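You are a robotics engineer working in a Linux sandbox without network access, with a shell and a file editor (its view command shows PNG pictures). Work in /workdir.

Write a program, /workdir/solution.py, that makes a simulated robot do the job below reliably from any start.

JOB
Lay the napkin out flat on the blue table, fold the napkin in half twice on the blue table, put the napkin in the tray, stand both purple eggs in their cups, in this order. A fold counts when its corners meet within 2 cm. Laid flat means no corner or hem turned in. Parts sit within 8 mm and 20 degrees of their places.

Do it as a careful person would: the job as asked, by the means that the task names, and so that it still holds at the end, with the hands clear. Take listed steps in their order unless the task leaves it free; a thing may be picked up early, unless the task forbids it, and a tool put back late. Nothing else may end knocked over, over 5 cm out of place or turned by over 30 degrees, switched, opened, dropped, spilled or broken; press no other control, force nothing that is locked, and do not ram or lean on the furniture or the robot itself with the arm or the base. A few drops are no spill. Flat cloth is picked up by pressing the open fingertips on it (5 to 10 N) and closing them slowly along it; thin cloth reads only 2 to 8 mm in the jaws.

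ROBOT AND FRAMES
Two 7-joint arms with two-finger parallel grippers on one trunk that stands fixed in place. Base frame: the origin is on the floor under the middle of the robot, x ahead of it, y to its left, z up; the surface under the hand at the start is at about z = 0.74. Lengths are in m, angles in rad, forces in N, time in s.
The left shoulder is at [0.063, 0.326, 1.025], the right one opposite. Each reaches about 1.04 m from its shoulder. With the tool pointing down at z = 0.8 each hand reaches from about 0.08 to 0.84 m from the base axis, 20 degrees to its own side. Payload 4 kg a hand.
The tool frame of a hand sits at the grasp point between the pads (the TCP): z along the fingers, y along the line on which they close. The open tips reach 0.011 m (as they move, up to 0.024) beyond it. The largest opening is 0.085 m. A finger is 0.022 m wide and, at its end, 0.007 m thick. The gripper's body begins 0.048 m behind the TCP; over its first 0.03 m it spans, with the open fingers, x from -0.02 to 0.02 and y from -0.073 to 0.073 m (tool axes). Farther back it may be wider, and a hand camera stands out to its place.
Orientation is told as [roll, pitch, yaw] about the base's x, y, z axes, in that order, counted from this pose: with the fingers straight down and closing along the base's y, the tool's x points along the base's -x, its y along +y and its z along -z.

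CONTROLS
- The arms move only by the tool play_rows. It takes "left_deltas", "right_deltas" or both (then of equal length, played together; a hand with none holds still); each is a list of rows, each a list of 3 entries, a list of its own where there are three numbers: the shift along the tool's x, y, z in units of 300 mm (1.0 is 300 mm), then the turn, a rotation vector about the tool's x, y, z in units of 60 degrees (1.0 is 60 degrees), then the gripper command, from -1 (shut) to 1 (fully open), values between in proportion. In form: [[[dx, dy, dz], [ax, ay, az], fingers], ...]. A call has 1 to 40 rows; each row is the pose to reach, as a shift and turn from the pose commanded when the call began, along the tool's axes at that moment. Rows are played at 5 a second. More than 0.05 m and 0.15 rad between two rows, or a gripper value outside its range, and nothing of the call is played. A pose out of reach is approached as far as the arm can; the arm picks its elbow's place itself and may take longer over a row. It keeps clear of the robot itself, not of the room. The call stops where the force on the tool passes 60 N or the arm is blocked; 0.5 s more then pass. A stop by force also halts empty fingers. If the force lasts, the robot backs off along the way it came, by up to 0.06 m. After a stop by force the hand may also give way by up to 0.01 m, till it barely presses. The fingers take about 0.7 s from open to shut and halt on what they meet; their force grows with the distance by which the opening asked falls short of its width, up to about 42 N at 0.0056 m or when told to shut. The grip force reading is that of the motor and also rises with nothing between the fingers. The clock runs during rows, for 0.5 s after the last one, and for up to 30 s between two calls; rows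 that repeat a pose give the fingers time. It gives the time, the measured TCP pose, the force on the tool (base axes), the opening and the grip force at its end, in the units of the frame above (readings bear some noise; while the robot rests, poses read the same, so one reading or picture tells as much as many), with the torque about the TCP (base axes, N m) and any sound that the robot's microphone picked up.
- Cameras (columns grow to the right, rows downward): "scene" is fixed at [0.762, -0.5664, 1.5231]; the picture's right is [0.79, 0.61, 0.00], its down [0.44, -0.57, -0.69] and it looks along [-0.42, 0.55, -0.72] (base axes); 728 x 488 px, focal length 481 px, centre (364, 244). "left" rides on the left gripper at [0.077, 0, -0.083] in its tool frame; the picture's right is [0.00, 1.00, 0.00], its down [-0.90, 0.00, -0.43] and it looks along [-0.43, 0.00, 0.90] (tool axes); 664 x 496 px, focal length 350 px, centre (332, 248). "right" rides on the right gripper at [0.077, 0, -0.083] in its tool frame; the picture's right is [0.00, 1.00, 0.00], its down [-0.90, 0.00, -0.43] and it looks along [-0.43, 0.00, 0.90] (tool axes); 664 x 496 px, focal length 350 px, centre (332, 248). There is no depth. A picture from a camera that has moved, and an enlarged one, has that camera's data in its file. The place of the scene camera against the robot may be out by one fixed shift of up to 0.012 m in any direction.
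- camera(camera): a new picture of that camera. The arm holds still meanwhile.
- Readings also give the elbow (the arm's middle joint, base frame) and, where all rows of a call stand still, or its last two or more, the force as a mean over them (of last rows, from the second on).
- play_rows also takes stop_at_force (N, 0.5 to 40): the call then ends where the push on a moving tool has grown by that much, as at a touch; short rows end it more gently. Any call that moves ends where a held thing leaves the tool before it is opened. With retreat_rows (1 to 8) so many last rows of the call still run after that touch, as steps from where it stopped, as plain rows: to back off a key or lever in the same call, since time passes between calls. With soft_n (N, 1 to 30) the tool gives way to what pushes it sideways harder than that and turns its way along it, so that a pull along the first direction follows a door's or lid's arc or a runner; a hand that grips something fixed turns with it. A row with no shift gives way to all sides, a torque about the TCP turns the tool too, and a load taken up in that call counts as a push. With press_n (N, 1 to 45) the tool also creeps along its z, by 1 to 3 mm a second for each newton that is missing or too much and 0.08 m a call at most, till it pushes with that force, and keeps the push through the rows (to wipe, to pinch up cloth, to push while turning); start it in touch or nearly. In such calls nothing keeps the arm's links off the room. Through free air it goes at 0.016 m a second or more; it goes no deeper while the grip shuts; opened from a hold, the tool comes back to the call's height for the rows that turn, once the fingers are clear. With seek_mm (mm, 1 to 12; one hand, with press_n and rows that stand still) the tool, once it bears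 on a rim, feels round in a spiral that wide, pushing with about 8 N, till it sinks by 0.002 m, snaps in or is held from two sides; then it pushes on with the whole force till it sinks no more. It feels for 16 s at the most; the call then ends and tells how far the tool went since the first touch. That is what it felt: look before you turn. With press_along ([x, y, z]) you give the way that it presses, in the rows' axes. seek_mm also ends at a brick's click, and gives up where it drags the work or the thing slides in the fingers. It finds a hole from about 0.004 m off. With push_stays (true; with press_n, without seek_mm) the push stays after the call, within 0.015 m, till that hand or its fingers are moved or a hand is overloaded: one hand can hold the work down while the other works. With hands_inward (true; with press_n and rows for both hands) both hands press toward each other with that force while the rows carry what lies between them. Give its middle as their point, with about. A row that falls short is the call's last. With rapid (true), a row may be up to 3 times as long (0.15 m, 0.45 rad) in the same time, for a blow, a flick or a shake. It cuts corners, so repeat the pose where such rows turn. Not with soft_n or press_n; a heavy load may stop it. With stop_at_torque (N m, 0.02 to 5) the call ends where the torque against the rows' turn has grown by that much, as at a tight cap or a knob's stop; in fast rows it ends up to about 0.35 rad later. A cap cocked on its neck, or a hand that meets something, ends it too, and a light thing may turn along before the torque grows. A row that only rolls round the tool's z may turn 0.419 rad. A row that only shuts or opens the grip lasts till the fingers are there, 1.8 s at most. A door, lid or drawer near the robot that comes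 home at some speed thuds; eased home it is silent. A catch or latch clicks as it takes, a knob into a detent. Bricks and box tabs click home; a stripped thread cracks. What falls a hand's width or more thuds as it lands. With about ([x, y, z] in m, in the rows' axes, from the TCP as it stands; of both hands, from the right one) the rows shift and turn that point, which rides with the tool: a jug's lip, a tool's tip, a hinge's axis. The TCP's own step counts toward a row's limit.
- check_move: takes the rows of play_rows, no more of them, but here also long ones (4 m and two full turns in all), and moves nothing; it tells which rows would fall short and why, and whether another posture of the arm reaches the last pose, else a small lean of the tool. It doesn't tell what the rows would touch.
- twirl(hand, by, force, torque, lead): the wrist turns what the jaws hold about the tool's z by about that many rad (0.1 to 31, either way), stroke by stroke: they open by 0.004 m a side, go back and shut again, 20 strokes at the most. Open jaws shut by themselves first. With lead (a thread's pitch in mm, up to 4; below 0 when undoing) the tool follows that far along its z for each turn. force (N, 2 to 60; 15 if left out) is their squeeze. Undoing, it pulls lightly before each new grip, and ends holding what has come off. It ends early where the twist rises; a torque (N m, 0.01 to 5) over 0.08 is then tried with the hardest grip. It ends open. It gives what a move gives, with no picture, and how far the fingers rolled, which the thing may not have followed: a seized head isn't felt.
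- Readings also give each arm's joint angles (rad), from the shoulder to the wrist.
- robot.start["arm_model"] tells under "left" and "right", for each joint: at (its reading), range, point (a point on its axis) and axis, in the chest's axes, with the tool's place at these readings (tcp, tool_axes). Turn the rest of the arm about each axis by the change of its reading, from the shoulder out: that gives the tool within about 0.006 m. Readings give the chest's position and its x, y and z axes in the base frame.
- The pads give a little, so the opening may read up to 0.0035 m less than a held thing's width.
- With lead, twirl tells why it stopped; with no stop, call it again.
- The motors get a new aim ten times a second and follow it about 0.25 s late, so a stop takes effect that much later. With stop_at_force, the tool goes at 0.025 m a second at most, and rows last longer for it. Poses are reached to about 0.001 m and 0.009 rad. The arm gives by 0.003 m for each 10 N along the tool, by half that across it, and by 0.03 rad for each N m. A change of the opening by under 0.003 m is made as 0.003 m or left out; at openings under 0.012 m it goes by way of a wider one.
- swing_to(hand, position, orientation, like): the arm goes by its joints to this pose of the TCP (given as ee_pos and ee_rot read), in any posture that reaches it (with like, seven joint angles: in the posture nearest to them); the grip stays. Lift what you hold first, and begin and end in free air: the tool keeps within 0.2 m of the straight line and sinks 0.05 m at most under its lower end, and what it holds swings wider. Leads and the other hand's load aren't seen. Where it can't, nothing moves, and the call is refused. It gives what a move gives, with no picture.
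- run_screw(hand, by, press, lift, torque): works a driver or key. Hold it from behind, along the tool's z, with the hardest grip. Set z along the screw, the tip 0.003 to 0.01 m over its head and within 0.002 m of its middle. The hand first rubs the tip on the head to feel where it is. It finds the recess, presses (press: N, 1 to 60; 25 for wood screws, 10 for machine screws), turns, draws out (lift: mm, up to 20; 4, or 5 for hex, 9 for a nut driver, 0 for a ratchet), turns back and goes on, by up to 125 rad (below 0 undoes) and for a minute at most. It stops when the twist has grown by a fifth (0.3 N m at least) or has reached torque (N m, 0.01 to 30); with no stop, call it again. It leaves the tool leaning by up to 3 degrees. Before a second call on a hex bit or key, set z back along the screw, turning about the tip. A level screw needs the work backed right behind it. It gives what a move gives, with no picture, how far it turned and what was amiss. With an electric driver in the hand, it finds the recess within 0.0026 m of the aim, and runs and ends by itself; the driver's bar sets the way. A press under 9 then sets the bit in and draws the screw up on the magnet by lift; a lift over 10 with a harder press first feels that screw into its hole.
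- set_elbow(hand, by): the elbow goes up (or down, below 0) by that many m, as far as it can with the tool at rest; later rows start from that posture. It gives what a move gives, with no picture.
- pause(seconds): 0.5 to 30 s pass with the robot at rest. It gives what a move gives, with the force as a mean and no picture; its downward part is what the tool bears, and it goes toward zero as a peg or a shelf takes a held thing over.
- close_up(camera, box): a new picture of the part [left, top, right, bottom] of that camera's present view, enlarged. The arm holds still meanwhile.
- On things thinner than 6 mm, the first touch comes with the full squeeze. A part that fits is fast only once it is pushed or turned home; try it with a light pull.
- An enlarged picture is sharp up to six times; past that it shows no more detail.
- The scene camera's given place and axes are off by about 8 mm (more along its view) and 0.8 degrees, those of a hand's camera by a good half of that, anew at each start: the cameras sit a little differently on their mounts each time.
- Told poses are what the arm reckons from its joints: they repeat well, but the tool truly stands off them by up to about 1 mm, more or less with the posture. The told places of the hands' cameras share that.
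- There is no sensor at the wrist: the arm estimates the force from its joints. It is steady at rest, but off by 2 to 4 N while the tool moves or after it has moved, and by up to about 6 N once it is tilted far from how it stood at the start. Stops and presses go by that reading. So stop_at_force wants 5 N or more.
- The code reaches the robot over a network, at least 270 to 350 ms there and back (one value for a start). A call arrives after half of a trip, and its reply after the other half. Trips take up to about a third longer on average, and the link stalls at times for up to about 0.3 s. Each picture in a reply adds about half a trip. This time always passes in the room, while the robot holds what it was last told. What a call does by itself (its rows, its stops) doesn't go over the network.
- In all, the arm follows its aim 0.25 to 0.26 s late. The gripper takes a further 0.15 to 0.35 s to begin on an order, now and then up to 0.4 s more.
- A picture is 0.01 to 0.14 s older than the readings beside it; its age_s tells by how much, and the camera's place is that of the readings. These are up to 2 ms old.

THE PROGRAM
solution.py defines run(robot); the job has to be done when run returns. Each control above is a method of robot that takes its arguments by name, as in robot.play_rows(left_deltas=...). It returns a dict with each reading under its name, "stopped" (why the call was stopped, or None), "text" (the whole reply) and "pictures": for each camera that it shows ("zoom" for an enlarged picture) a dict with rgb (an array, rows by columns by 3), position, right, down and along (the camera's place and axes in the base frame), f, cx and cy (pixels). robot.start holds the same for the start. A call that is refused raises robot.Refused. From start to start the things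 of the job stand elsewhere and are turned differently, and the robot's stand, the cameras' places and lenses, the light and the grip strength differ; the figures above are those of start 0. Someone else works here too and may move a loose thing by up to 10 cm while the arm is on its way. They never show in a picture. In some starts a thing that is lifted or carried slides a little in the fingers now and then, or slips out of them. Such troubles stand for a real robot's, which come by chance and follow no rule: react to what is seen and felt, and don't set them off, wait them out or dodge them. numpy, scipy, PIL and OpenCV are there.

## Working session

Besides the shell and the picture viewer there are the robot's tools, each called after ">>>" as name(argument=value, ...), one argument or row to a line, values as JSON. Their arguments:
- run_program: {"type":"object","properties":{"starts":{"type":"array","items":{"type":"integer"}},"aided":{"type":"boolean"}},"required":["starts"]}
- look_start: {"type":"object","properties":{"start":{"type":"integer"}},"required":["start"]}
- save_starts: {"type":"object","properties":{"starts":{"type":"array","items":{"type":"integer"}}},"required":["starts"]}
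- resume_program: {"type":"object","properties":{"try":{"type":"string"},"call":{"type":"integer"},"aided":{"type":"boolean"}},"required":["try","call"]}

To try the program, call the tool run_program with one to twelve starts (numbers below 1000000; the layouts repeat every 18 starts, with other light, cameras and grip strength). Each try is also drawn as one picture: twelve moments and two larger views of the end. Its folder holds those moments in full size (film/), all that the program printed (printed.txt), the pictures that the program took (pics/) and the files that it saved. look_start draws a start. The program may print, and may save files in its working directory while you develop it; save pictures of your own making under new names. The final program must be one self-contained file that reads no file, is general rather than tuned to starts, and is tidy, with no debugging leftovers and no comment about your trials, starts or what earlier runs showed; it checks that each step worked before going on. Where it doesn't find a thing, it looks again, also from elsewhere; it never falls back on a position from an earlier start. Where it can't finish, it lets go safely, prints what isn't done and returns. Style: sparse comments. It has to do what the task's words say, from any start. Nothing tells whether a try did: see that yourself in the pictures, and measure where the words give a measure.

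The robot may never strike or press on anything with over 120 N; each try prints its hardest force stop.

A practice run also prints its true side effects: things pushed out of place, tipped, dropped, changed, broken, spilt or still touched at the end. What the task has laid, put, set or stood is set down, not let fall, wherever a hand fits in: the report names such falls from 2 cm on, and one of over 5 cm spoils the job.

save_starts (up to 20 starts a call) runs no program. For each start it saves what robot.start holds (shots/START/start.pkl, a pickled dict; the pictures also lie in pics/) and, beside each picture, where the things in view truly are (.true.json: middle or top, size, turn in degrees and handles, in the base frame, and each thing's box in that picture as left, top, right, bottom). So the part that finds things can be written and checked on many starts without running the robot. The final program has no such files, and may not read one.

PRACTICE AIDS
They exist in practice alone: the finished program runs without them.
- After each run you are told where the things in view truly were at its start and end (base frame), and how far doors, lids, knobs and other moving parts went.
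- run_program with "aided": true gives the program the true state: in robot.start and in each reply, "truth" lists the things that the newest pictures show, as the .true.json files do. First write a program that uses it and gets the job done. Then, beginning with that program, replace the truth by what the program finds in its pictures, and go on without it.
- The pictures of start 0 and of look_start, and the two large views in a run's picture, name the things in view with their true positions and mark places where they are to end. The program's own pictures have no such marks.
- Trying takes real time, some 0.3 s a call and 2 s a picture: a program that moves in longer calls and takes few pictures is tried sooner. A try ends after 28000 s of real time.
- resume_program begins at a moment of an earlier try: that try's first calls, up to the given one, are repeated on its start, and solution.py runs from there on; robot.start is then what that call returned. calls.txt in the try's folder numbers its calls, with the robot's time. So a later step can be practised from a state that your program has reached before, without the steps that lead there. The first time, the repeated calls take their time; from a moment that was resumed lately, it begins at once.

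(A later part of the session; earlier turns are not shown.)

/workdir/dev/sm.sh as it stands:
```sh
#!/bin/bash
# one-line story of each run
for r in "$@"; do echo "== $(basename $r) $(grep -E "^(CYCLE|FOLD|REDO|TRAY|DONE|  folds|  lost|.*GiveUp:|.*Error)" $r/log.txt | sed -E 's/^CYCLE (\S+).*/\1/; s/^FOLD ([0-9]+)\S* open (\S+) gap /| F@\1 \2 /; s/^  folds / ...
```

>>> run_program(
  starts=[18,19,20,21,22,23,24,25,26,27,28,29],
  aided=true,
)

```text
start 18: the program ran to its end; ended at 456 s after 188 calls; force stops 0; side effects: none; picture: runs/057_start18/film.png
truly, at the start (base frame, m): napkin middle [0.569, 0.157, 0.756], its own corners [[0.532, 0.148, 0.741], [0.465, 0.186, 0.754], [0.565, 0.277, 0.741], [0.7, 0.075, 0.741]], 31% lying open; blue table top [0.597, 0.298, 0.74], turned 90.0 degrees; breakfast tray top [0.452, -0.18, 0.745], turned -90.0 degrees; purple egg middle [0.382, -0.395, 0.775], turned 90.0 degrees; purple egg middle [0.45, -0.395, 0.775], turned 90.0 degrees; double egg cup middle [0.575, -0.18, 0.76], turned 90.0 degrees; tray middle [0.452, -0.18, 0.75], turned -90.0 degrees; drying stand middle [0.416, -0.395, 0.747], turned 180.0 degrees; green iced cake middle [0.417, 0.5, 0.752], turned -175.0 degrees
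truly, at the end (base frame, m): napkin middle [0.451, -0.172, 0.748], its own corners [[0.539, -0.105, 0.75], [0.522, -0.074, 0.746], [0.525, -0.071, 0.746], [0.522, -0.076, 0.75]], 28% lying open; blue table top [0.597, 0.298, 0.74], turned 90.0 degrees; breakfast tray top [0.452, -0.18, 0.745], turned -90.0 degrees; purple egg middle [0.576, -0.215, 0.79], turned 85.0 degrees; purple egg middle [0.576, -0.146, 0.79], turned 90.0 degrees; double egg cup middle [0.575, -0.18, 0.76], turned 90.0 degrees; tray middle [0.452, -0.18, 0.75], turned -90.0 degrees; green iced cake middle [0.417, 0.5, 0.752], turned -175.0 degrees; drying stand middle [0.416, -0.396, 0.747], turned 180.0 degrees; pink cake box right lid wing middle [0.624, 0.602, 0.741], turned to 0.0 degrees (shut 90.0, open 0.0)
truly, parts that move: pink cake box right back ear turns from 90 (shut) to 0 (open) degrees: 0 at the start, 0 to 0 on the way, 0 at the end; pink cake box right side turns from 90 (shut) to 0 (open) degrees: 0 at the start, 0 to 0 on the way, 0 at the end; pink cake box right lid wing turns from 90 (shut) to 0 (open) degrees: 0 at the start, 0 to 0 on the way, 0 at the end; pink cake box right front ear turns from 90 (shut) to 0 (open) degrees: -0 at the start, -0 to -0 on the way, -0 at the end

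start 19: the program ran to its end; ended at 628 s after 210 calls; force stops 0; side effects: none; picture: runs/057_start19/film.png
truly, at the start (base frame, m): napkin middle [0.592, 0.152, 0.757], its own corners [[0.576, 0.114, 0.741], [0.488, 0.175, 0.751], [0.522, 0.257, 0.741], [0.732, 0.102, 0.741]], 31% lying open; blue table top [0.597, 0.248, 0.74], turned 90.0 degrees; breakfast tray top [0.452, -0.23, 0.745], turned -90.0 degrees; purple egg middle [0.346, -0.41, 0.761], turned 173.0 degrees; purple egg middle [0.666, -0.392, 0.761], turned 59.0 degrees; tray middle [0.452, -0.23, 0.75], turned -90.0 degrees; double egg cup middle [0.575, -0.23, 0.76], turned 90.0 degrees; drying stand middle [0.487, -0.415, 0.747], turned -180.0 degrees
truly, at the end (base frame, m): napkin middle [0.493, 0.166, 0.75], its own corners [[0.593, 0.327, 0.741], [0.427, 0.09, 0.755], [0.371, 0.058, 0.741], [0.44, 0.182, 0.741]], 29% lying open; blue table top [0.597, 0.248, 0.74], turned 90.0 degrees; breakfast tray top [0.452, -0.23, 0.745], turned -90.0 degrees; purple egg middle [0.346, -0.41, 0.761], turned 173.0 degrees; purple egg middle [0.666, -0.392, 0.761], turned 59.0 degrees; tray middle [0.452, -0.23, 0.75], turned -90.0 degrees; double egg cup middle [0.575, -0.23, 0.76], turned 90.0 degrees; drying stand middle [0.487, -0.415, 0.747], turned -180.0 degrees
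truly, parts that move: pink cake box right side turns from 90 (shut) to 0 (open) degrees: 0 at the start, 0 to 0 on the way, 0 at the end; pink cake box right back ear turns from 90 (shut) to 0 (open) degrees: 0 at the start, 0 to 0 on the way, 0 at the end; pink cake box right front ear turns from 90 (shut) to 0 (open) degrees: -0 at the start, -0 to -0 on the way, -0 at the end; pink cake box right lid wing turns from 90 (shut) to 0 (open) degrees: 0 at the start, 0 to 0 on the way, 0 at the end; pink cake box lid turns from 90 (shut) to 0 (open) degrees: -0 at the start, -0 to -0 on the way, -0 at the end; pink cake box lid flap turns from 90 (shut) to 0 (open) degrees: 0 at the start, 0 to 0 on the way, 0 at the end

start 20: the program ran to its end; ended at 452 s after 197 calls; force stops 0; side effects: none; picture: runs/057_start20/film.png
truly, at the start (base frame, m): napkin middle [0.42, 0.152, 0.759], its own corners [[0.364, 0.134, 0.741], [0.317, 0.146, 0.758], [0.375, 0.243, 0.741], [0.597, 0.137, 0.741]], 29% lying open; blue table top [0.547, 0.248, 0.74], turned 90.0 degrees; breakfast tray top [0.402, -0.23, 0.745], turned -90.0 degrees; purple egg middle [0.417, -0.407, 0.775], turned 88.0 degrees; purple egg middle [0.484, -0.41, 0.775], turned 88.0 degrees; double egg cup middle [0.525, -0.23, 0.76], turned 90.0 degrees; tray middle [0.402, -0.23, 0.75], turned -90.0 degrees; drying stand middle [0.451, -0.408, 0.747], turned 178.0 degrees; green iced cake middle [0.367, 0.45, 0.752], turned -175.0 degrees
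truly, at the end (base frame, m): napkin middle [0.394, -0.212, 0.748], its own corners [[0.478, -0.149, 0.751], [0.457, -0.111, 0.756], [0.461, -0.111, 0.758], [0.463, -0.114, 0.759]], 28% lying open; blue table top [0.547, 0.248, 0.74], turned 90.0 degrees; breakfast tray top [0.402, -0.23, 0.745], turned -90.0 degrees; purple egg middle [0.525, -0.196, 0.79], turned 80.0 degrees; purple egg middle [0.526, -0.264, 0.79], turned 89.0 degrees; double egg cup middle [0.525, -0.23, 0.76], turned 90.0 degrees; tray middle [0.402, -0.23, 0.75], turned -90.0 degrees; green iced cake middle [0.367, 0.45, 0.752], turned -175.0 degrees; pink cake box right side middle [0.4, 0.542, 0.741], turned to 0.0 degrees (shut 90.0, open 0.0); pink cake box right back ear middle [0.488, 0.542, 0.741], turned to 0.0 degrees (shut 90.0, open 0.0); drying stand middle [0.45, -0.409, 0.747], turned 177.0 degrees; pink cake box right front ear middle [0.31, 0.542, 0.741], turned to -0.0 degrees (shut 90.0, open 0.0); pink cake box middle [0.4, 0.65, 0.741], turned -90.0 degrees; pink cake box right lid wing middle [0.574, 0.552, 0.741], turned to 0.0 degrees (shut 90.0, open 0.0); pink cake box back wall middle [0.488, 0.65, 0.741], turned to -0.0 degrees (shut 90.0, open 0.0); pink cake box front wall middle [0.312, 0.65, 0.741], turned to -0.0 degrees (shut 90.0, open 0.0)
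truly, parts that move: pink cake box right back ear turns from 90 (shut) to 0 (open) degrees: 0 at the start, 0 to 0 on the way, 0 at the end; pink cake box right side turns from 90 (shut) to 0 (open) degrees: 0 at the start, 0 to 0 on the way, 0 at the end; pink cake box right front ear turns from 90 (shut) to 0 (open) degrees: -0 at the start, -0 to -0 on the way, -0 at the end; pink cake box right lid wing turns from 90 (shut) to 0 (open) degrees: 0 at the start, 0 to 0 on the way, 0 at the end; pink cake box back wall turns from 90 (shut) to 0 (open) degrees: -0 at the start, -0 to -0 on the way, -0 at the end; pink cake box front wall turns from 90 (shut) to 0 (open) degrees: -0 at the start, -0 to -0 on the way, -0 at the end; pink cake box wall top turns from 90 (shut) to 0 (open) degrees: -0 at the start, -0 to -0 on the way, -0 at the end; pink cake box lid flap turns from 90 (shut) to 0 (open) degrees: 0 at the start, 0 to 0 on the way, 0 at the end

start 21: the program ran to its end; ended at 649 s after 222 calls; force stops 0; side effects: none; picture: runs/057_start21/film.png
truly, at the start (base frame, m): napkin middle [0.646, 0.212, 0.756], its own corners [[0.609, 0.199, 0.741], [0.552, 0.261, 0.751], [0.631, 0.322, 0.741], [0.769, 0.108, 0.742]], 32% lying open; blue table top [0.697, 0.348, 0.74], turned 90.0 degrees; breakfast tray top [0.552, -0.13, 0.745], turned -90.0 degrees; purple egg middle [0.442, -0.31, 0.761], turned -150.0 degrees; purple egg middle [0.77, -0.295, 0.761], turned 133.0 degrees; green iced cake middle [0.517, 0.55, 0.752], turned -175.0 degrees; drying stand middle [0.587, -0.315, 0.747], turned -180.0 degrees; tray middle [0.552, -0.13, 0.75], turned -90.0 degrees
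truly, at the end (base frame, m): napkin middle [0.543, 0.228, 0.742], its own corners [[0.696, 0.416, 0.744], [0.37, 0.352, 0.75], [0.454, 0.047, 0.746], [0.71, 0.077, 0.75]], 86% lying open; blue table top [0.697, 0.348, 0.74], turned 90.0 degrees; breakfast tray top [0.552, -0.13, 0.745], turned -90.0 degrees; purple egg middle [0.442, -0.31, 0.761], turned -150.0 degrees; purple egg middle [0.77, -0.295, 0.761], turned 133.0 degrees; tray middle [0.552, -0.13, 0.75], turned -90.0 degrees; drying stand middle [0.587, -0.315, 0.747], turned -180.0 degrees; double egg cup middle [0.675, -0.13, 0.76], turned 90.0 degrees
truly, parts that move: pink cake box right back ear turns from 90 (shut) to 0 (open) degrees: 0 at the start, 0 to 0 on the way, 0 at the end; pink cake box right side turns from 90 (shut) to 0 (open) degrees: 0 at the start, 0 to 0 on the way, 0 at the end; pink cake box right lid wing turns from 90 (shut) to 0 (open) degrees: 0 at the start, 0 to 0 on the way, 0 at the end; pink cake box right front ear turns from 90 (shut) to 0 (open) degrees: -0 at the start, -0 to -0 on the way, -0 at the end; pink cake box back wall turns from 90 (shut) to 0 (open) degrees: -0 at the start, -0 to -0 on the way, -0 at the end; pink cake box front wall turns from 90 (shut) to 0 (open) degrees: -0 at the start, -0 to -0 on the way, -0 at the end; pink cake box wall top turns from 90 (shut) to 0 (open) degrees: -0 at the start, -0 to -0 on the way, -0 at the end; pink cake box inner wall turns from 90 (shut) to 0 (open) degrees: 0 at the start, 0 to 0 on the way, 0 at the end

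start 22: the program ran to its end; ended at 356 s after 132 calls; force stops 0; side effects: none; picture: runs/057_start22/film.png
truly, at the start (base frame, m): napkin middle [0.582, 0.205, 0.757], its own corners [[0.572, 0.151, 0.74], [0.495, 0.159, 0.745], [0.526, 0.286, 0.742], [0.756, 0.202, 0.743]], 34% lying open; blue table top [0.647, 0.248, 0.74], turned 90.0 degrees; breakfast tray top [0.502, -0.23, 0.745], turned -90.0 degrees; purple egg middle [0.716, -0.437, 0.761], turned 69.0 degrees; purple egg middle [0.542, -0.404, 0.775], turned 88.0 degrees; green iced cake middle [0.467, 0.45, 0.752], turned -175.0 degrees; drying stand middle [0.508, -0.403, 0.747], turned 178.0 degrees
truly, at the end (base frame, m): napkin middle [0.487, 0.188, 0.742], its own corners [[0.464, 0.297, 0.754], [0.454, 0.301, 0.741], [0.452, 0.305, 0.744], [0.453, 0.304, 0.749]], 27% lying open; blue table top [0.647, 0.248, 0.74], turned 90.0 degrees; breakfast tray top [0.502, -0.23, 0.745], turned -90.0 degrees; purple egg middle [0.716, -0.437, 0.761], turned 69.0 degrees; purple egg middle [0.542, -0.404, 0.775], turned 88.0 degrees; tray middle [0.502, -0.23, 0.75], turned -90.0 degrees; drying stand middle [0.508, -0.403, 0.747], turned 178.0 degrees; double egg cup middle [0.625, -0.23, 0.76], turned 90.0 degrees
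truly, parts that move: pink cake box right front ear turns from 90 (shut) to 0 (open) degrees: -0 at the start, -0 to -0 on the way, -0 at the end; pink cake box right side turns from 90 (shut) to 0 (open) degrees: 0 at the start, 0 to 0 on the way, 0 at the end; pink cake box right back ear turns from 90 (shut) to 0 (open) degrees: 0 at the start, 0 to 0 on the way, 0 at the end; pink cake box right lid wing turns from 90 (shut) to 0 (open) degrees: 0 at the start, 0 to 0 on the way, 0 at the end; pink cake box back wall turns from 90 (shut) to 0 (open) degrees: -0 at the start, -0 to -0 on the way, -0 at the end; pink cake box front wall turns from 90 (shut) to 0 (open) degrees: -0 at the start, -0 to -0 on the way, -0 at the end; pink cake box wall top turns from 90 (shut) to 0 (open) degrees: -0 at the start, -0 to -0 on the way, -0 at the end; pink cake box lid turns from 90 (shut) to 0 (open) degrees: -0 at the start, -0 to -0 on the way, -0 at the end

start 23: the program ran to its end; ended at 698 s after 246 calls; force stops 0; side effects: none; picture: runs/057_start23/film.png
truly, at the start (base frame, m): napkin middle [0.564, 0.33, 0.757], its own corners [[0.537, 0.293, 0.741], [0.465, 0.333, 0.766], [0.503, 0.449, 0.741], [0.707, 0.273, 0.741]], 32% lying open; blue table top [0.597, 0.348, 0.74], turned 90.0 degrees; breakfast tray top [0.452, -0.13, 0.745], turned -90.0 degrees; purple egg middle [0.4, -0.347, 0.761], turned -173.0 degrees; purple egg middle [0.607, -0.322, 0.775], turned 83.0 degrees; tray middle [0.452, -0.13, 0.75], turned -90.0 degrees; double egg cup middle [0.575, -0.13, 0.76], turned 90.0 degrees; drying stand middle [0.573, -0.318, 0.747], turned 173.0 degrees; green iced cake middle [0.417, 0.55, 0.752], turned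 -175.0 degrees
truly, at the end (base frame, m): napkin middle [0.45, -0.128, 0.748], its own corners [[0.528, -0.042, 0.746], [0.53, -0.045, 0.751], [0.53, -0.042, 0.757], [0.533, -0.043, 0.756]], 26% lying open; blue table top [0.597, 0.348, 0.74], turned 90.0 degrees; breakfast tray top [0.452, -0.13, 0.745], turned -90.0 degrees; purple egg middle [0.4, -0.347, 0.761], turned -173.0 degrees; purple egg middle [0.607, -0.322, 0.775], turned 83.0 degrees; green iced cake middle [0.417, 0.55, 0.752], turned -175.0 degrees; pink cake box right side middle [0.45, 0.642, 0.741], turned to 0.0 degrees (shut 90.0, open 0.0); pink cake box right front ear middle [0.36, 0.642, 0.741], turned to -0.0 degrees (shut 90.0, open 0.0); pink cake box right back ear middle [0.538, 0.642, 0.741], turned to 0.0 degrees (shut 90.0, open 0.0); pink cake box middle [0.45, 0.75, 0.741], turned -90.0 degrees; pink cake box front wall middle [0.362, 0.75, 0.741], turned to -0.0 degrees (shut 90.0, open 0.0); pink cake box wall top middle [0.337, 0.75, 0.741], turned to -0.0 degrees (shut 90.0, open 0.0); pink cake box inner wall middle [0.312, 0.75, 0.741], turned to 0.0 degrees (shut 90.0, open 0.0); pink cake box back wall middle [0.538, 0.75, 0.741], turned to -0.0 degrees (shut 90.0, open 0.0); pink cake box right lid wing middle [0.624, 0.652, 0.741], turned to 0.0 degrees (shut 90.0, open 0.0); pink cake box lid middle [0.621, 0.75, 0.741], turned to -0.0 degrees (shut 90.0, open 0.0)
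truly, parts that move: pink cake box right side turns from 90 (shut) to 0 (open) degrees: 0 at the start, 0 to 0 on the way, 0 at the end; pink cake box right back ear turns from 90 (shut) to 0 (open) degrees: 0 at the start, 0 to 0 on the way, 0 at the end; pink cake box right front ear turns from 90 (shut) to 0 (open) degrees: -0 at the start, -0 to -0 on the way, -0 at the end; pink cake box right lid wing turns from 90 (shut) to 0 (open) degrees: 0 at the start, 0 to 0 on the way, 0 at the end; pink cake box back wall turns from 90 (shut) to 0 (open) degrees: -0 at the start, -0 to -0 on the way, -0 at the end; pink cake box lid turns from 90 (shut) to 0 (open) degrees: -0 at the start, -0 to -0 on the way, -0 at the end; pink cake box front wall turns from 90 (shut) to 0 (open) degrees: -0 at the start, -0 to -0 on the way, -0 at the end; pink cake box lid flap turns from 90 (shut) to 0 (open) degrees: 0 at the start, 0 to 0 on the way, 0 at the end

start 24: the program ran to its end; ended at 712 s after 240 calls; force stops 0; side effects: none; picture: runs/057_start24/film.png
truly, at the start (base frame, m): napkin middle [0.6, 0.177, 0.758], its own corners [[0.583, 0.143, 0.74], [0.505, 0.174, 0.763], [0.535, 0.305, 0.741], [0.743, 0.147, 0.741]], 31% lying open; blue table top [0.647, 0.248, 0.74], turned 90.0 degrees; breakfast tray top [0.502, -0.23, 0.745], turned -90.0 degrees; purple egg middle [0.56, -0.408, 0.775], turned 86.0 degrees; purple egg middle [0.426, -0.396, 0.761], turned 177.0 degrees; tray middle [0.502, -0.23, 0.75], turned -90.0 degrees; double egg cup middle [0.625, -0.23, 0.76], turned 90.0 degrees; green iced cake middle [0.467, 0.45, 0.752], turned -175.0 degrees; drying stand middle [0.594, -0.41, 0.747], turned 176.0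 degrees; pink cake box right side middle [0.5, 0.542, 0.741], turned to 0.0 degrees (shut 90.0, open 0.0); pink cake box right front ear middle [0.41, 0.542, 0.741], turned to -0.0 degrees (shut 90.0, open 0.0); pink cake box right back ear middle [0.588, 0.542, 0.741], turned to 0.0 degrees (shut 90.0, open 0.0)
truly, at the end (base frame, m): napkin middle [0.551, 0.136, 0.749], its own corners [[0.443, 0.1, 0.741], [0.613, 0.297, 0.741], [0.492, 0.204, 0.741], [0.47, -0.001, 0.741]], 46% lying open; blue table top [0.647, 0.248, 0.74], turned 90.0 degrees; breakfast tray top [0.502, -0.23, 0.745], turned -90.0 degrees; purple egg middle [0.56, -0.408, 0.775], turned 86.0 degrees; purple egg middle [0.426, -0.396, 0.761], turned 177.0 degrees; tray middle [0.502, -0.23, 0.75], turned -90.0 degrees; double egg cup middle [0.625, -0.23, 0.76], turned 90.0 degrees; drying stand middle [0.594, -0.41, 0.747], turned 176.0 degrees
truly, parts that move: pink cake box right side turns from 90 (shut) to 0 (open) degrees: 0 at the start, 0 to 0 on the way, 0 at the end; pink cake box right front ear turns from 90 (shut) to 0 (open) degrees: -0 at the start, -0 to -0 on the way, -0 at the end; pink cake box right back ear turns from 90 (shut) to 0 (open) degrees: 0 at the start, 0 to 0 on the way, 0 at the end; pink cake box right lid wing turns from 90 (shut) to 0 (open) degrees: 0 at the start, 0 to 0 on the way, 0 at the end; pink cake box back wall turns from 90 (shut) to 0 (open) degrees: -0 at the start, -0 to -0 on the way, -0 at the end; pink cake box front wall turns from 90 (shut) to 0 (open) degrees: -0 at the start, -0 to -0 on the way, -0 at the end; pink cake box wall top turns from 90 (shut) to 0 (open) degrees: -0 at the start, -0 to -0 on the way, -0 at the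 end; pink cake box lid turns from 90 (shut) to 0 (open) degrees: -0 at the start, -0 to -0 on the way, -0 at the end

start 25: the program ran to its end; ended at 470 s after 187 calls; force stops 0; side effects: none; picture: runs/057_start25/film.png
truly, at the start (base frame, m): napkin middle [0.612, 0.094, 0.756], its own corners [[0.587, 0.067, 0.741], [0.505, 0.114, 0.745], [0.572, 0.199, 0.743], [0.76, 0.044, 0.741]], 32% lying open; blue table top [0.647, 0.248, 0.74], turned 90.0 degrees; breakfast tray top [0.502, -0.23, 0.745], turned -90.0 degrees; purple egg middle [0.47, -0.421, 0.761], turned -141.0 degrees; purple egg middle [0.656, -0.428, 0.775], turned 85.0 degrees; tray middle [0.502, -0.23, 0.75], turned -90.0 degrees; double egg cup middle [0.625, -0.23, 0.76], turned 90.0 degrees; drying stand middle [0.622, -0.425, 0.747], turned 175.0 degrees; green iced cake middle [0.467, 0.45, 0.752], turned -175.0 degrees
truly, at the end (base frame, m): napkin middle [0.504, -0.23, 0.748], its own corners [[0.593, -0.167, 0.75], [0.587, -0.139, 0.746], [0.589, -0.14, 0.748], [0.584, -0.147, 0.761]], 27% lying open; blue table top [0.647, 0.248, 0.74], turned 90.0 degrees; breakfast tray top [0.502, -0.23, 0.745], turned -90.0 degrees; purple egg middle [0.624, -0.198, 0.79], turned -90.0 degrees; purple egg middle [0.626, -0.266, 0.79], turned 98.0 degrees; double egg cup middle [0.625, -0.231, 0.76], turned 90.0 degrees; tray middle [0.502, -0.23, 0.75], turned -90.0 degrees; green iced cake middle [0.467, 0.45, 0.752], turned -175.0 degrees; pink cake box right front ear middle [0.41, 0.542, 0.741], turned to -0.0 degrees (shut 90.0, open 0.0); pink cake box right side middle [0.5, 0.542, 0.741], turned to 0.0 degrees (shut 90.0, open 0.0);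 drying stand middle [0.622, -0.427, 0.747], turned 174.0 degrees; pink cake box front wall middle [0.412, 0.65, 0.741], turned to -0.0 degrees (shut 90.0, open 0.0); pink cake box wall top middle [0.387, 0.65, 0.741], turned to -0.0 degrees (shut 90.0, open 0.0); pink cake box inner wall middle [0.362, 0.65, 0.741], turned to 0.0 degrees (shut 90.0, open 0.0); pink cake box middle [0.5, 0.65, 0.741], turned -90.0 degrees; pink cake box right back ear middle [0.588, 0.542, 0.741], turned to 0.0 degrees (shut 90.0, open 0.0)
truly, parts that move: pink cake box right front ear turns from 90 (shut) to 0 (open) degrees: -0 at the start, -0 to -0 on the way, -0 at the end; pink cake box right side turns from 90 (shut) to 0 (open) degrees: 0 at the start, 0 to 0 on the way, 0 at the end; pink cake box right back ear turns from 90 (shut) to 0 (open) degrees: 0 at the start, 0 to 0 on the way, 0 at the end; pink cake box right lid wing turns from 90 (shut) to 0 (open) degrees: 0 at the start, 0 to 0 on the way, 0 at the end; pink cake box front wall turns from 90 (shut) to 0 (open) degrees: -0 at the start, -0 to -0 on the way, -0 at the end; pink cake box wall top turns from 90 (shut) to 0 (open) degrees: -0 at the start, -0 to -0 on the way, -0 at the end; pink cake box inner wall turns from 90 (shut) to 0 (open) degrees: 0 at the start, 0 to 0 on the way, 0 at the end; pink cake box lid turns from 90 (shut) to 0 (open) degrees: -0 at the start, -0 to -0 on the way, -0 at the end

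start 26: the program ran to its end; ended at 635 s after 174 calls; force stops 0; side effects: none; picture: runs/057_start26/film.png
truly, at the start (base frame, m): napkin middle [0.644, 0.104, 0.758], its own corners [[0.614, 0.079, 0.741], [0.556, 0.111, 0.785], [0.623, 0.203, 0.741], [0.796, 0.065, 0.741]], 34% lying open; blue table top [0.647, 0.198, 0.74], turned 90.0 degrees; breakfast tray top [0.502, -0.28, 0.745], turned -90.0 degrees; purple egg middle [0.443, -0.467, 0.775], turned 90.0 degrees; purple egg middle [0.778, -0.415, 0.761], turned 90.0 degrees; green iced cake middle [0.467, 0.4, 0.752], turned -175.0 degrees; drying stand middle [0.477, -0.467, 0.747], turned -180.0 degrees
truly, at the end (base frame, m): napkin middle [0.457, 0.079, 0.745], its own corners [[0.45, -0.038, 0.751], [0.34, 0.237, 0.749], [0.66, 0.187, 0.745], [0.472, -0.089, 0.747]], 62% lying open; blue table top [0.647, 0.198, 0.74], turned 90.0 degrees; breakfast tray top [0.502, -0.28, 0.745], turned -90.0 degrees; purple egg middle [0.443, -0.467, 0.775], turned 90.0 degrees; purple egg middle [0.778, -0.415, 0.761], turned 90.0 degrees; tray middle [0.502, -0.28, 0.75], turned -90.0 degrees; drying stand middle [0.477, -0.467, 0.747], turned -180.0 degrees; double egg cup middle [0.625, -0.28, 0.76], turned 90.0 degrees
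truly, parts that move: pink cake box right front ear turns from 90 (shut) to 0 (open) degrees: -0 at the start, -0 to -0 on the way, -0 at the end; pink cake box right side turns from 90 (shut) to 0 (open) degrees: 0 at the start, 0 to 0 on the way, 0 at the end; pink cake box right back ear turns from 90 (shut) to 0 (open) degrees: 0 at the start, 0 to 0 on the way, 0 at the end; pink cake box right lid wing turns from 90 (shut) to 0 (open) degrees: 0 at the start, 0 to 0 on the way, 0 at the end; pink cake box back wall turns from 90 (shut) to 0 (open) degrees: -0 at the start, -0 to -0 on the way, -0 at the end; pink cake box lid turns from 90 (shut) to 0 (open) degrees: -0 at the start, -0 to -0 on the way, -0 at the end; pink cake box lid flap turns from 90 (shut) to 0 (open) degrees: 0 at the start, 0 to 0 on the way, 0 at the end; pink cake box front wall turns from 90 (shut) to 0 (open) degrees: -0 at the start, -0 to -0 on the way, -0 at the end

start 27: the program ran to its end; ended at 529 s after 218 calls; force stops 0; side effects: none; picture: runs/057_start27/film.png
truly, at the start (base frame, m): napkin middle [0.484, 0.236, 0.755], its own corners [[0.448, 0.221, 0.741], [0.393, 0.289, 0.745], [0.506, 0.329, 0.741], [0.594, 0.114, 0.741]], 32% lying open; blue table top [0.547, 0.398, 0.74], turned 90.0 degrees; breakfast tray top [0.402, -0.08, 0.745], turned -90.0 degrees; purple egg middle [0.264, -0.277, 0.761], turned 26.0 degrees; purple egg middle [0.595, -0.292, 0.761], turned 42.0 degrees; double egg cup middle [0.525, -0.08, 0.76], turned 90.0 degrees; tray middle [0.402, -0.08, 0.75], turned -90.0 degrees; green iced cake middle [0.367, 0.6, 0.752], turned -175.0 degrees; drying stand middle [0.437, -0.265, 0.747], turned -180.0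 degrees; pink cake box right back ear middle [0.488, 0.692, 0.741], turned to 0.0 degrees (shut 90.0, open 0.0); pink cake box right lid wing middle [0.574, 0.702, 0.741], turned to 0.0 degrees (shut 90.0, open 0.0); pink cake box right side middle [0.4, 0.692, 0.741], turned to 0.0 degrees (shut 90.0, open 0.0); pink cake box right front ear middle [0.31, 0.692, 0.741], turned to -0.0 degrees (shut 90.0, open 0.0); pink cake box lid middle [0.572, 0.8, 0.741], turned to -0.0 degrees (shut 90.0, open 0.0); pink cake box back wall middle [0.489, 0.8, 0.741], turned to -0.0 degrees (shut 90.0, open 0.0); pink cake box lid flap middle [0.65, 0.8, 0.741], turned to 0.0 degrees (shut 90.0, open 0.0)
truly, at the end (base frame, m): napkin middle [0.386, -0.072, 0.748], its own corners [[0.462, 0.003, 0.75], [0.453, 0.03, 0.746], [0.455, 0.032, 0.747], [0.45, 0.028, 0.754]], 27% lying open; blue table top [0.547, 0.398, 0.74], turned 90.0 degrees; breakfast tray top [0.402, -0.08, 0.745], turned -90.0 degrees; purple egg middle [0.525, -0.045, 0.79], turned 136.0 degrees; purple egg middle [0.524, -0.114, 0.79], turned -68.0 degrees; double egg cup middle [0.524, -0.08, 0.76], turned 90.0 degrees; tray middle [0.402, -0.08, 0.75], turned -90.0 degrees; green iced cake middle [0.367, 0.6, 0.752], turned -175.0 degrees; pink cake box right side middle [0.4, 0.692, 0.741], turned to 0.0 degrees (shut 90.0, open 0.0); pink cake box right back ear middle [0.488, 0.692, 0.741], turned to 0.0 degrees (shut 90.0, open 0.0); drying stand middle [0.437, -0.265, 0.747], turned -180.0 degrees; pink cake box right front ear middle [0.31, 0.692, 0.741], turned to -0.0 degrees (shut 90.0, open 0.0); pink cake box middle [0.4, 0.8, 0.741], turned -90.0 degrees; pink cake box right lid wing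 middle [0.574, 0.702, 0.741], turned to 0.0 degrees (shut 90.0, open 0.0); pink cake box back wall middle [0.489, 0.8, 0.741], turned to -0.0 degrees (shut 90.0, open 0.0); pink cake box front wall middle [0.312, 0.8, 0.741], turned to -0.0 degrees (shut 90.0, open 0.0)
truly, parts that move: pink cake box right back ear turns from 90 (shut) to 0 (open) degrees: 0 at the start, 0 to 0 on the way, 0 at the end; pink cake box right lid wing turns from 90 (shut) to 0 (open) degrees: 0 at the start, 0 to 0 on the way, 0 at the end; pink cake box right side turns from 90 (shut) to 0 (open) degrees: 0 at the start, 0 to 0 on the way, 0 at the end; pink cake box right front ear turns from 90 (shut) to 0 (open) degrees: -0 at the start, -0 to -0 on the way, -0 at the end; pink cake box lid turns from 90 (shut) to 0 (open) degrees: -0 at the start, -0 to -0 on the way, -0 at the end; pink cake box back wall turns from 90 (shut) to 0 (open) degrees: -0 at the start, -0 to -0 on the way, -0 at the end; pink cake box lid flap turns from 90 (shut) to 0 (open) degrees: 0 at the start, 0 to 0 on the way, 0 at the end; pink cake box front wall turns from 90 (shut) to 0 (open) degrees: -0 at the start, -0 to -0 on the way, -0 at the end

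start 28: the program ran to its end; ended at 498 s after 211 calls; force stops 0; side effects: none; picture: runs/057_start28/film.png
truly, at the start (base frame, m): napkin middle [0.544, 0.262, 0.756], its own corners [[0.505, 0.252, 0.741], [0.444, 0.294, 0.748], [0.549, 0.363, 0.741], [0.69, 0.18, 0.743]], 33% lying open; blue table top [0.547, 0.348, 0.74], turned 90.0 degrees; breakfast tray top [0.402, -0.13, 0.745], turned -90.0 degrees; purple egg middle [0.353, -0.31, 0.775], turned 70.0 degrees; purple egg middle [0.65, -0.268, 0.761], turned 25.0 degrees; double egg cup middle [0.525, -0.13, 0.76], turned 90.0 degrees; tray middle [0.402, -0.13, 0.75], turned -90.0 degrees; drying stand middle [0.384, -0.322, 0.747], turned 160.0 degrees; green iced cake middle [0.367, 0.55, 0.752], turned -175.0 degrees
truly, at the end (base frame, m): napkin middle [0.4, -0.128, 0.748], its own corners [[0.469, -0.047, 0.756], [0.451, -0.015, 0.746], [0.455, -0.014, 0.746], [0.456, -0.022, 0.749]], 27% lying open; blue table top [0.547, 0.348, 0.74], turned 90.0 degrees; breakfast tray top [0.402, -0.13, 0.745], turned -90.0 degrees; purple egg middle [0.526, -0.099, 0.79], turned 75.0 degrees; purple egg middle [0.526, -0.166, 0.79], turned -79.0 degrees; double egg cup middle [0.525, -0.133, 0.76], turned 90.0 degrees; tray middle [0.402, -0.13, 0.75], turned -90.0 degrees; green iced cake middle [0.367, 0.55, 0.752], turned -175.0 degrees; pink cake box right side middle [0.4, 0.642, 0.741], turned to 0.0 degrees (shut 90.0, open 0.0); pink cake box right back ear middle [0.488, 0.642, 0.741], turned to 0.0 degrees (shut 90.0, open 0.0); pink cake box right front ear middle [0.31, 0.642, 0.741], turned to -0.0 degrees (shut 90.0, open 0.0); drying stand middle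 [0.384, -0.321, 0.747], turned 160.0 degrees; pink cake box middle [0.4, 0.75, 0.741], turned -90.0 degrees; pink cake box right lid wing middle [0.574, 0.652, 0.741], turned to 0.0 degrees (shut 90.0, open 0.0); pink cake box back wall middle [0.489, 0.75, 0.741], turned to -0.0 degrees (shut 90.0, open 0.0); pink cake box front wall middle [0.312, 0.75, 0.741], turned to -0.0 degrees (shut 90.0, open 0.0)
truly, parts that move: pink cake box right back ear turns from 90 (shut) to 0 (open) degrees: 0 at the start, 0 to 0 on the way, 0 at the end; pink cake box right lid wing turns from 90 (shut) to 0 (open) degrees: 0 at the start, 0 to 0 on the way, 0 at the end; pink cake box right side turns from 90 (shut) to 0 (open) degrees: 0 at the start, 0 to 0 on the way, 0 at the end; pink cake box right front ear turns from 90 (shut) to 0 (open) degrees: -0 at the start, -0 to -0 on the way, -0 at the end; pink cake box lid turns from 90 (shut) to 0 (open) degrees: -0 at the start, -0 to -0 on the way, -0 at the end; pink cake box back wall turns from 90 (shut) to 0 (open) degrees: -0 at the start, -0 to -0 on the way, -0 at the end; pink cake box lid flap turns from 90 (shut) to 0 (open) degrees: 0 at the start, 0 to 0 on the way, 0 at the end; pink cake box front wall turns from 90 (shut) to 0 (open) degrees: -0 at the start, -0 to -0 on the way, -0 at the end

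start 29: the program ran to its end; ended at 758 s after 270 calls; force stops 0; side effects: none; picture: runs/057_start29/film.png
truly, at the start (base frame, m): napkin middle [0.651, 0.239, 0.758], its own corners [[0.611, 0.213, 0.74], [0.546, 0.241, 0.747], [0.625, 0.327, 0.741], [0.813, 0.186, 0.741]], 35% lying open; breakfast tray top [0.502, -0.18, 0.745], turned -90.0 degrees; purple egg middle [0.714, -0.316, 0.761], turned 108.0 degrees; purple egg middle [0.354, -0.361, 0.761], turned -4.0 degrees; green iced cake middle [0.467, 0.5, 0.752], turned -175.0 degrees; drying stand middle [0.537, -0.365, 0.747], turned -180.0 degrees
truly, at the end (base frame, m): napkin middle [0.499, -0.178, 0.748], its own corners [[0.576, -0.09, 0.751], [0.577, -0.104, 0.753], [0.577, -0.088, 0.75], [0.575, -0.09, 0.746]], 25% lying open; blue table top [0.647, 0.298, 0.74], turned 90.0 degrees; breakfast tray top [0.502, -0.18, 0.745], turned -90.0 degrees; purple egg middle [0.714, -0.316, 0.761], turned 108.0 degrees; purple egg middle [0.354, -0.361, 0.761], turned -4.0 degrees; green iced cake middle [0.467, 0.5, 0.752], turned -175.0 degrees; pink cake box right front ear middle [0.41, 0.592, 0.741], turned to -0.0 degrees (shut 90.0, open 0.0); pink cake box right side middle [0.5, 0.592, 0.741], turned to 0.0 degrees (shut 90.0, open 0.0); pink cake box front wall middle [0.412, 0.7, 0.741], turned to -0.0 degrees (shut 90.0, open 0.0); pink cake box wall top middle [0.387, 0.7, 0.741], turned to -0.0 degrees (shut 90.0, open 0.0); pink cake box inner wall middle [0.362, 0.7, 0.741], turned to 0.0 degrees (shut 90.0, open 0.0); pink cake box middle [0.5, 0.7, 0.741], turned -90.0 degrees; pink cake box right back ear middle [0.588, 0.592, 0.741], turned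 to 0.0 degrees (shut 90.0, open 0.0); pink cake box back wall middle [0.588, 0.7, 0.741], turned to -0.0 degrees (shut 90.0, open 0.0); pink cake box right lid wing middle [0.674, 0.602, 0.741], turned to 0.0 degrees (shut 90.0, open 0.0); pink cake box left front ear middle [0.41, 0.808, 0.741], turned to -0.0 degrees (shut 90.0, open 0.0)
truly, parts that move: pink cake box right back ear turns from 90 (shut) to 0 (open) degrees: 0 at the start, 0 to 0 on the way, 0 at the end; pink cake box right lid wing turns from 90 (shut) to 0 (open) degrees: 0 at the start, 0 to 0 on the way, 0 at the end; pink cake box right side turns from 90 (shut) to 0 (open) degrees: 0 at the start, 0 to 0 on the way, 0 at the end; pink cake box right front ear turns from 90 (shut) to 0 (open) degrees: -0 at the start, -0 to -0 on the way, -0 at the end; pink cake box lid turns from 90 (shut) to 0 (open) degrees: -0 at the start, -0 to -0 on the way, -0 at the end; pink cake box back wall turns from 90 (shut) to 0 (open) degrees: -0 at the start, -0 to -0 on the way, -0 at the end; pink cake box lid flap turns from 90 (shut) to 0 (open) degrees: 0 at the start, 0 to 0 on the way, 0 at the end; pink cake box front wall turns from 90 (shut) to 0 (open) degrees: -0 at the start, -0 to -0 on the way, -0 at the end
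```

```bash
cd /workdir; dev/sm.sh runs/057_*; for r in runs/057_start*; do echo "== $r"; grep -E "@(start|lifted|carried|opened|swept|pressed)|widths" $r/log.txt | sed -E 's/ \[\]//; s/\],\[/ /g; s/\[\[//; s/\]\]/ ;/' | grep -v -E "lifted|carried" | cut -c1-110; done
```

```text
== 057_start18 w1 | F@188 0.51 [5,6] v1 [174,179,182,177] [2,7] | F@230 0.27 12 v2 [179,181,182,187] [8] | F@265 0.27 14 v2 [180,179,185,187] [12] | TRAY@299 gap 37 0.28 t [-1,8] seen [0,11] | TRAY@314 gap 37 0.28 t [-1,8] seen [-0,10] | TRAY@327 gap 37 0.28 t [-1,8] seen [0,10] | TRAY@341 gap 37 0.28 t [-1,8] seen [-0,9] DONE 455.7 
== 057_start19 w1  lost [0,0.0024] w1 w1 w-1 w1 w-1 | F@361 0.48 [7,35] v1 [178,160,175,182] [3,False] | REDO w1 w-1 w1 | F@584 0.5 [7,19] v1 [175,175,182,176] [4,False] | REDO <run_path>.GiveUp: time 
== 057_start20 w1 | F@192 0.51 [6,6] v1 [179,180,180,175] [2,6] | F@234 0.27 10 v2 [177,180,181,186] [7] | TRAY@271 gap 40 0.28 t [-10,20] seen [-13,19] | TRAY@284 gap 40 0.28 t [-10,20] seen [-12,19] | TRAY@297 gap 44 0.28 t [-8,18] seen [-13,18] | TRAY@310 gap 44 0.28 t [-8,18] seen [-12,18] DONE 451.5 
== 057_start21 w1 w-1 | F@220 0.51 [3,6] v1 [177,179,181,179] [2,5] | F@249 0.5 [2,15] v1 [169,181,181,180] [2,False] | REDO  lost [0.0043] w-1 w1 w-1 w1 w-1 w1 w-1 w1T <run_path>.GiveUp: time 
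== 057_start22 w1 w-1 | F@227 0.51 [5,7] v1 [180,180,179,179] [3,2] | F@270 0.27 17 v2 [181,181,178,182] [7]  lost [0] | F@296 0.27 16 v2 [180,181,178,182] [7] | F@325 0.26 16 v2 [182,180,181,181] [8] | F@355 0.27 18 v2 [180,180,183,180] [12] <run_path>.GiveUp: the napkin would not go into the tray 
== 057_start23 w1  lost [0.0021,0] | F@170 0.47 [42,259] v1 [159,241,118,325] [False,False] | REDO  lost [0] w1 w-1 w-1T w1 w-1T | F@611 0.51 [3,14] v1 [177,180,181,178] [6,4] | F@655 0.26 14 v2 [179,183,180,186] [17] | TRAY@683 gap 11 0.26 t [-7,2] seen [-9,0] | TRAY@697 gap 11 0.26 t [-2,2] seen [-4,-1] 
== 057_start24 w1 w1 w-1T w-1 w1T | F@439 0.52 [22,34] v1 [176,186,190,175] [19,False] | REDO w1 w-1 w1T | F@684 0.52 [19,36] v1 [176,179,186,183] [False,14] | REDO <run_path>.GiveUp: time 
== 057_start25 w1 | F@196 0.51 [2,5] v1 [178,179,178,174] [3,3] | F@240 0.26 13 v2 [181,182,176,180] [4] | F@281 0.26 14 v2 [178,180,175,184] [7] | TRAY@305 gap 27 0.26 t [6,16] seen [6,18] | TRAY@320 gap 28 0.26 t [6,16] seen [6,19] | TRAY@333 gap 28 0.26 t [5,9] seen [5,11] | TRAY@346 gap 29 0.27 t [2,0] seen [3,2] DONE 468.9 
== 057_start26 w1 w1  lost [0.0021,0] | F@220 0.48 [39,264] v1 [162,268,118,371] [False,False] | REDO w1 w-1 | F@540 0.5 [15,15] v1 [170,179,183,180] [17,14] | F@568 0.48 [16,19] v1 [160,177,178,180] [False,False] | REDO w-1 <run_path>.GiveUp: time 
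== 057_start27 w1 | F@201 0.51 [4,7] v1 [178,180,180,178] [1,4] | F@244 0.27 9 v2 [182,181,180,181] [9] | TRAY@283 gap 30 0.27 t [-16,8] seen [-15,10] | TRAY@296 gap 30 0.27 t [-16,8] seen [-14,10] | TRAY@310 gap 30 0.27 t [-16,8] seen [-15,10] | TRAY@323 gap 30 0.27 t [-16,8] seen [-16,10] DONE 528.1 
== 057_start28 w1 | F@194 0.51 [5,7] v1 [179,180,180,178] [0,3] | F@235 0.27 15 v2 [182,180,182,185] [9] | F@267 0.27 16 v2 [181,179,184,186] [13] | TRAY@300 gap 31 0.27 t [-24,11] seen [-24,12] | TRAY@316 gap 37 0.27 t [-4,2] seen [-4,4] | TRAY@329 gap 37 0.27 t [-3,2] seen [-4,4] | TRAY@347 gap 37 0.27 t [-2,2] seen [-2,4] DONE 497.7 
== 057_start29 w1 w-1 | F@226 0.51 [6,15] v1 [178,180,180,179] [1,4] | F@268 0.27 13 v2 [180,181,181,179] [9] | F@302 0.27 15 v2 [178,178,185,180] [13] | F@331 0.27 16 v2 [175,179,187,180] [False] w-1  lost [0.0032,0] w-1 w-1 w-1 w1 w-1T | F@654 0.49 [9,18] v1 [171,170,184,180] [7,15] | F@682 0.48 [9,16] v1 [166,169,180,181] [7,12] | F@734 0.26 14 v2 [178,179,183,179] [6] | TRAY@757 gap 16 0.25 t [-3,2] seen [-4,0] 
== runs/057_start18
  @start -363,-5,1 -6,-5,1 -2,-2,2 -357,-7,2 ; 361 361
  widths [0.0072, 0.004]
  @opened -9,2,18 -4,-4,1 1,-1,1 -1,1,6 ; 20 10
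  @swept -10,4,10 -9,-4,1 -3,-1,1 -5,2,4 ; 12 8
  @pressed -10,4,10 -9,-4,1 -3,-1,1 -5,2,4 ; 12 8
== runs/057_start19
== runs/057_start20
  @start -357,-4,1 -3,-4,1 -2,1,3 -352,-3,2 ; 355 355
  widths [0.0036, 0.005]
  @opened -8,1,18 -1,-4,1 2,1,2 0,3,11 ; 19 10
  @swept -8,2,9 -5,-4,1 -3,0,2 -4,4,6 ; 10 8
  @pressed -8,2,9 -5,-4,1 -3,0,2 -4,4,6 ; 10 8
== runs/057_start21
  @start -360,-3,1 -3,-5,1 -1,-3,1 -356,-3,5 ; 359 359
== runs/057_start22
  @start -358,-3,1 -5,-5,1 -1,-3,7 -358,-3,6 ; 357 357
  widths [0.0039, 0.0045]
  @opened -16,-6,22 0,-7,1 5,-6,5 0,-6,15 ; 26 20
  @swept -9,-5,17 -2,-7,1 2,-5,2 1,-6,10 ; 19 12
  @pressed -8,-5,15 -2,-7,1 2,-5,2 1,-5,8 ; 17 10
== runs/057_start23
  @start -3,-3,2 -8,-7,14 -360,-5,3 -359,-2,4 ; 357 357
  widths [0.0023, 0.0031]
  @opened -3,-3,1 -7,-2,7 -8,-4,21 -9,-2,18 ; 21 6
  @swept 5,-6,1 1,-2,3 10,-3,13 10,0,12 ; 14 9
  @pressed 5,-6,1 1,-2,3 12,-3,12 11,1,11 ; 14 10
== runs/057_start24
== runs/057_start25
  @start -355,-4,1 0,-3,1 -2,1,4 -353,-4,2 ; 355 355
  widths [0.0036, 0.0032]
  @opened -7,-2,19 2,-2,1 1,0,2 -6,-4,21 ; 21 9
  @swept -9,1,15 -4,-2,1 -5,1,1 -6,-2,17 ; 16 6
  @pressed -8,1,12 -4,-2,1 -5,1,1 -5,-1,14 ; 13 5
== runs/057_start26
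  @start -4,-11,5 -17,-11,12 -367,-18,5 -358,-7,1 ; 363 363
== runs/057_start27
  @start -362,-4,1 -7,-6,1 -4,-1,5 -358,-4,2 ; 357 357
  widths [0.0056, 0.0033]
  @opened -9,-8,15 -4,-7,1 0,-2,3 -3,-8,12 ; 16 10
  @swept -9,-8,8 -8,-8,1 -3,-4,2 -4,-8,6 ; 10 8
  @pressed -8,-9,7 -7,-9,1 -3,-4,2 -4,-8,6 ; 9 7
== runs/057_start28
  @start -359,-4,1 -2,-9,1 0,-2,1 -355,-3,4 ; 359 359
  widths [0.0065, 0.0053]
  @opened -9,1,18 0,-8,1 4,-1,1 -1,3,10 ; 22 13
  @swept -9,3,12 -3,-7,1 -1,1,1 -3,4,4 ; 16 12
  @pressed -9,3,10 -3,-7,1 -1,-1,1 -3,4,3 ; 15 12
== runs/057_start29
  @start -361,-6,1 -6,-2,1 0,-1,3 -354,-7,14 ; 361 361
  widths [0.0038, 0.0046]
  @opened -8,-13,20 -5,-3,1 1,-2,2 -3,-14,3 ; 23 14
  @swept -4,-11,14 -2,-4,1 3,-5,1 1,-10,2 ; 16 9
  @pressed -3,-10,11 -2,-5,1 3,-5,1 2,-9,3 ; 13 9
  @start -364,-10,3 -347,-5,1 0,-11,7 -8,-10,2 ; 364 364
  @start -359,-13,5 -344,-16,2 0,-12,7 -7,-11,2 ; 359 359
  widths [0.0024, 0.0028]
  @opened -3,-14,20 -16,-14,15 -2,-10,8 -8,-10,2 ; 19 14
  @swept -6,-8,6 -17,-10,12 -4,-8,5 -9,-9,2 ; 15 13
  @pressed -3,-7,3 -16,-6,7 -4,-8,2 -9,-9,1 ; 14 13
```

```bash
cd /workdir; for s in 18 20 22 23 25 27 28 29; do echo "== $s $(awk '/folds 2/{f=1} f' runs/057_start$s/log.txt | grep -E "pinch |TRAY|lost|CYCLE" | head -9 | sed -E "s/.*pinch \S+ \[\('right', (.*), [0-9.]+, (.*)\)\]/\2/; s/TRAY.*gap (\S+).*/T\1/; s/CYCLE.*/C/" | tr '\n' ' ')"; done; for s in 21 26 29 23 19 24; do echo == $s; grep -E "pinch |FOLD|lost|!|@start|CYCLE" runs/057_start$s/log.txt | sed -E "s/\[-?[0-9.]+, -?[0-9.]+\], [0-9.]+, (0\.[0-9]+\))/\1/g; s/^(CYCLE \S+).*/\1/; s/[][()',]//g; s/left //; s/right /r/; s/ +/ /g; s/ pinch / p/" | cut -c1-60 | tr '\n' ';'; echo; done
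```

```text
== 18 0.0 0.0 0.0 0.0019 T37 T37 T37 T37 
== 20 0.0 0.0017 T40 T40 T44 T44 
== 22 0.0027   lost [0.0] 0.0 0.0 0.0 0.0 
== 23 0.0039 T11 T11 
== 25 0.0 0.0012 0.0052 T27 T28 T28 T29 
== 27 0.0 0.0017 T30 T30 T30 T30 
== 28 0.0008 0.0 0.0 0.0016 T31 T37 T37 T37 
== 29 0.0 0.0 0.0 0.0007 C   pinch 344.2 [('left', [0.02, 0.04], 2.67, 0.0049), ('right', [-0.02, -0.04], 2.72, 0.0073)]   lost [0.0032, 0.0] C   pinch 378.1 [('left', [-0.0, 0.04], 2.99, 0.0059), ('right', [-0.04, -0.02], 4.97, 0.0035)] 
== 21
CYCLE w1; p80.6 0.0015 r0.0015;CYCLE w-1; p116.6 0.002 r0.002; p197.7 0.002 r0.002;FOLD 220.8 open 0.51 gap 3 6; @start -360-31-3-51-1-31-356-35 359 359 ; p229.7 0.0015 r0.0028; p238.7 0.002;FOLD 249.7 open 0.5 gap 2 15; p259.1 0.0; p274.3 0.008; ! 275.6 stopped in row 3 hand: the held thing left the tool; lost 0.0043;CYCLE w-1; p305.8 0.002 r0.002;CYCLE w1; p339.2 0.0032 r0.0015;CYCLE w-1; p373.6 0.002 r0.0015;CYCLE w1; p405.1 0.0024 r0.0048; ! 421.5 rhand out of reach approached as far as the arm can;CYCLE w-1; p438.6 0.0024 r0.002;CYCLE w1; p471.8 0.002 r0.002; ! 487.5 rhand out of reach approached as far as the arm can;CYCLE w-1; p506.8 0.002 r0.0015;CYCLE w1T; p591.1 0.0084 r0.002;
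== 26
CYCLE w1; p81.8 0.0067 r0.0111;CYCLE w1; p114.3 0.0023 r0.0021; p200.9 0.0021 r0.0067; ! 202.5 stopped in row 4 rhand: the held thing the tool; th; lost 0.0021 0.0;FOLD 220.9 open 0.48 gap 39 264; p252.5 0.0296; p309.6 0.0393; ! 336.8 stopped in row 10 hand: the held thing left the too; p375.6 0.0336;CYCLE w1; p394.6 0.0027 r0.0021;CYCLE w-1; p429.8 0.0021 r0.0067; p517.4 0.0021 r0.0021;FOLD 540.9 open 0.5 gap 15 15; @start -4-115-17-1112-367-185-358-71 363 363 ; p549.5 0.0021 r0.0027; p558.3 0.0021;FOLD 568.9 open 0.48 gap 16 19; p578.1 0.0021;CYCLE w-1; p608.2 0.0023 r0.0048;
== 29
CYCLE w1; p84.2 0.0021 r0.0021;CYCLE w-1; p121.6 0.0021 r0.0018; p205.9 0.0021 r0.0021;FOLD 226.7 open 0.51 gap 6 15; @start -361-61-6-210-13-354-714 361 361 ; p235.6 0.0038 r0.0046;FOLD 268.6 open 0.27 gap 13; p280.6 r0.0; p290.3 r0.0;FOLD 302.2 open 0.27 gap 15; p310.1 r0.0; p319.3 r0.0007;FOLD 331.2 open 0.27 gap 16;CYCLE w-1; p344.2 0.0049 r0.0073; ! 348.5 stopped in row 18 rhand: the held thing the tool; t; lost 0.0032 0.0;CYCLE w-1; p378.1 0.0059 r0.0035;CYCLE w-1; p411.9 0.0046 r0.0024;CYCLE w-1; p445.9 0.0063 r0.0038;CYCLE w1; p480.3 0.0091 r0.0021;CYCLE w-1T; p544.7 0.0028 r0.0035; ! 570.2 rhand out of reach approached as far as the arm can; p633.0 0.0021 r0.0021;FOLD 654.2 open 0.49 gap 9 18; @start -364-103-347-510-117-8-102 364 364 ; p662.6 0.0021 r0.0046; p671.7 0.0018;FOLD 682.1 open 0.48 gap 9 16; @start -359-135-344-1620-127-7-112 359 359 ; p691.0 0.0021 r0.0056; p700.4 0.0024;FOLD 734.7 open 0.26 gap 14; p742.5 r0.0032;
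== 23
CYCLE w1; p85.8 0.0057 r0.0021; p148.8 0.0021 r0.0073; ! 150.6 stopped in row 5 rhand: the held thing the tool; th; lost 0.0021 0.0;FOLD 170.5 open 0.47 gap 42 259; p183.6 0.006; ! 185.0 stopped in row 3 hand: the held thing left the tool; lost 0.0;CYCLE w1; p202.9 0.0047 r0.0021;CYCLE w-1; p239.7 0.0021 r0.0021;CYCLE w-1T; p324.7 0.006 r0.0023;CYCLE w1; p420.1 0.0021 r0.0021;CYCLE w-1T; p483.8 0.0047 r0.0021; p589.0 0.0021 r0.0052;FOLD 611.8 open 0.51 gap 3 14; @start -3-32-8-714-360-53-359-24 357 357 ; p620.8 0.0023 r0.0057;FOLD 655.3 open 0.26 gap 14; p667.7 r0.0039;
== 19
CYCLE w1; p83.6 0.0072 r0.0024; ! 85.3 stopped in row 5 hand: the held thing left the tool;; lost 0.0 0.0024;CYCLE w1; p116.6 0.0048 r0.0027;CYCLE w1; p149.9 0.0036 r0.0044;CYCLE w-1; p186.8 0.0024 r0.0112;CYCLE w1; p220.4 0.0052 r0.002;CYCLE w-1; p253.2 0.0052 r0.002; p340.6 0.004 r0.0044;FOLD 361.9 open 0.48 gap 7 35; p374.8 0.0056;CYCLE w1; p403.3 0.0036 r0.002;CYCLE w-1; p448.4 0.0024 r0.0064;CYCLE w1; p482.0 0.002 r0.0024; p562.7 0.0112 r0.002;FOLD 584.1 open 0.5 gap 7 19; p596.3 0.0008; p610.2 0.004;
== 24
CYCLE w1; p88.6 0.0019 r0.0017;CYCLE w1; p124.6 0.0017 r0.0019;CYCLE w-1T; p183.7 0.0 r0.0019; p199.4 0.0; p213.9 0.0;CYCLE w-1; p260.7 0.0019 r0.0017;CYCLE w1T; p326.4 0.0019 r0.0019; p417.6 0.0019 r0.0019;FOLD 439.2 open 0.52 gap 22 34; p448.7 0.0019;CYCLE w1; p476.4 0.0024 r0.0029;CYCLE w-1; p512.3 0.0019 r0.0017;CYCLE w1T; p597.6 0.0019 r0.0019; p663.7 0.0017 r0.0019;FOLD 684.5 open 0.52 gap 19 36; p693.6 0.0017;
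```

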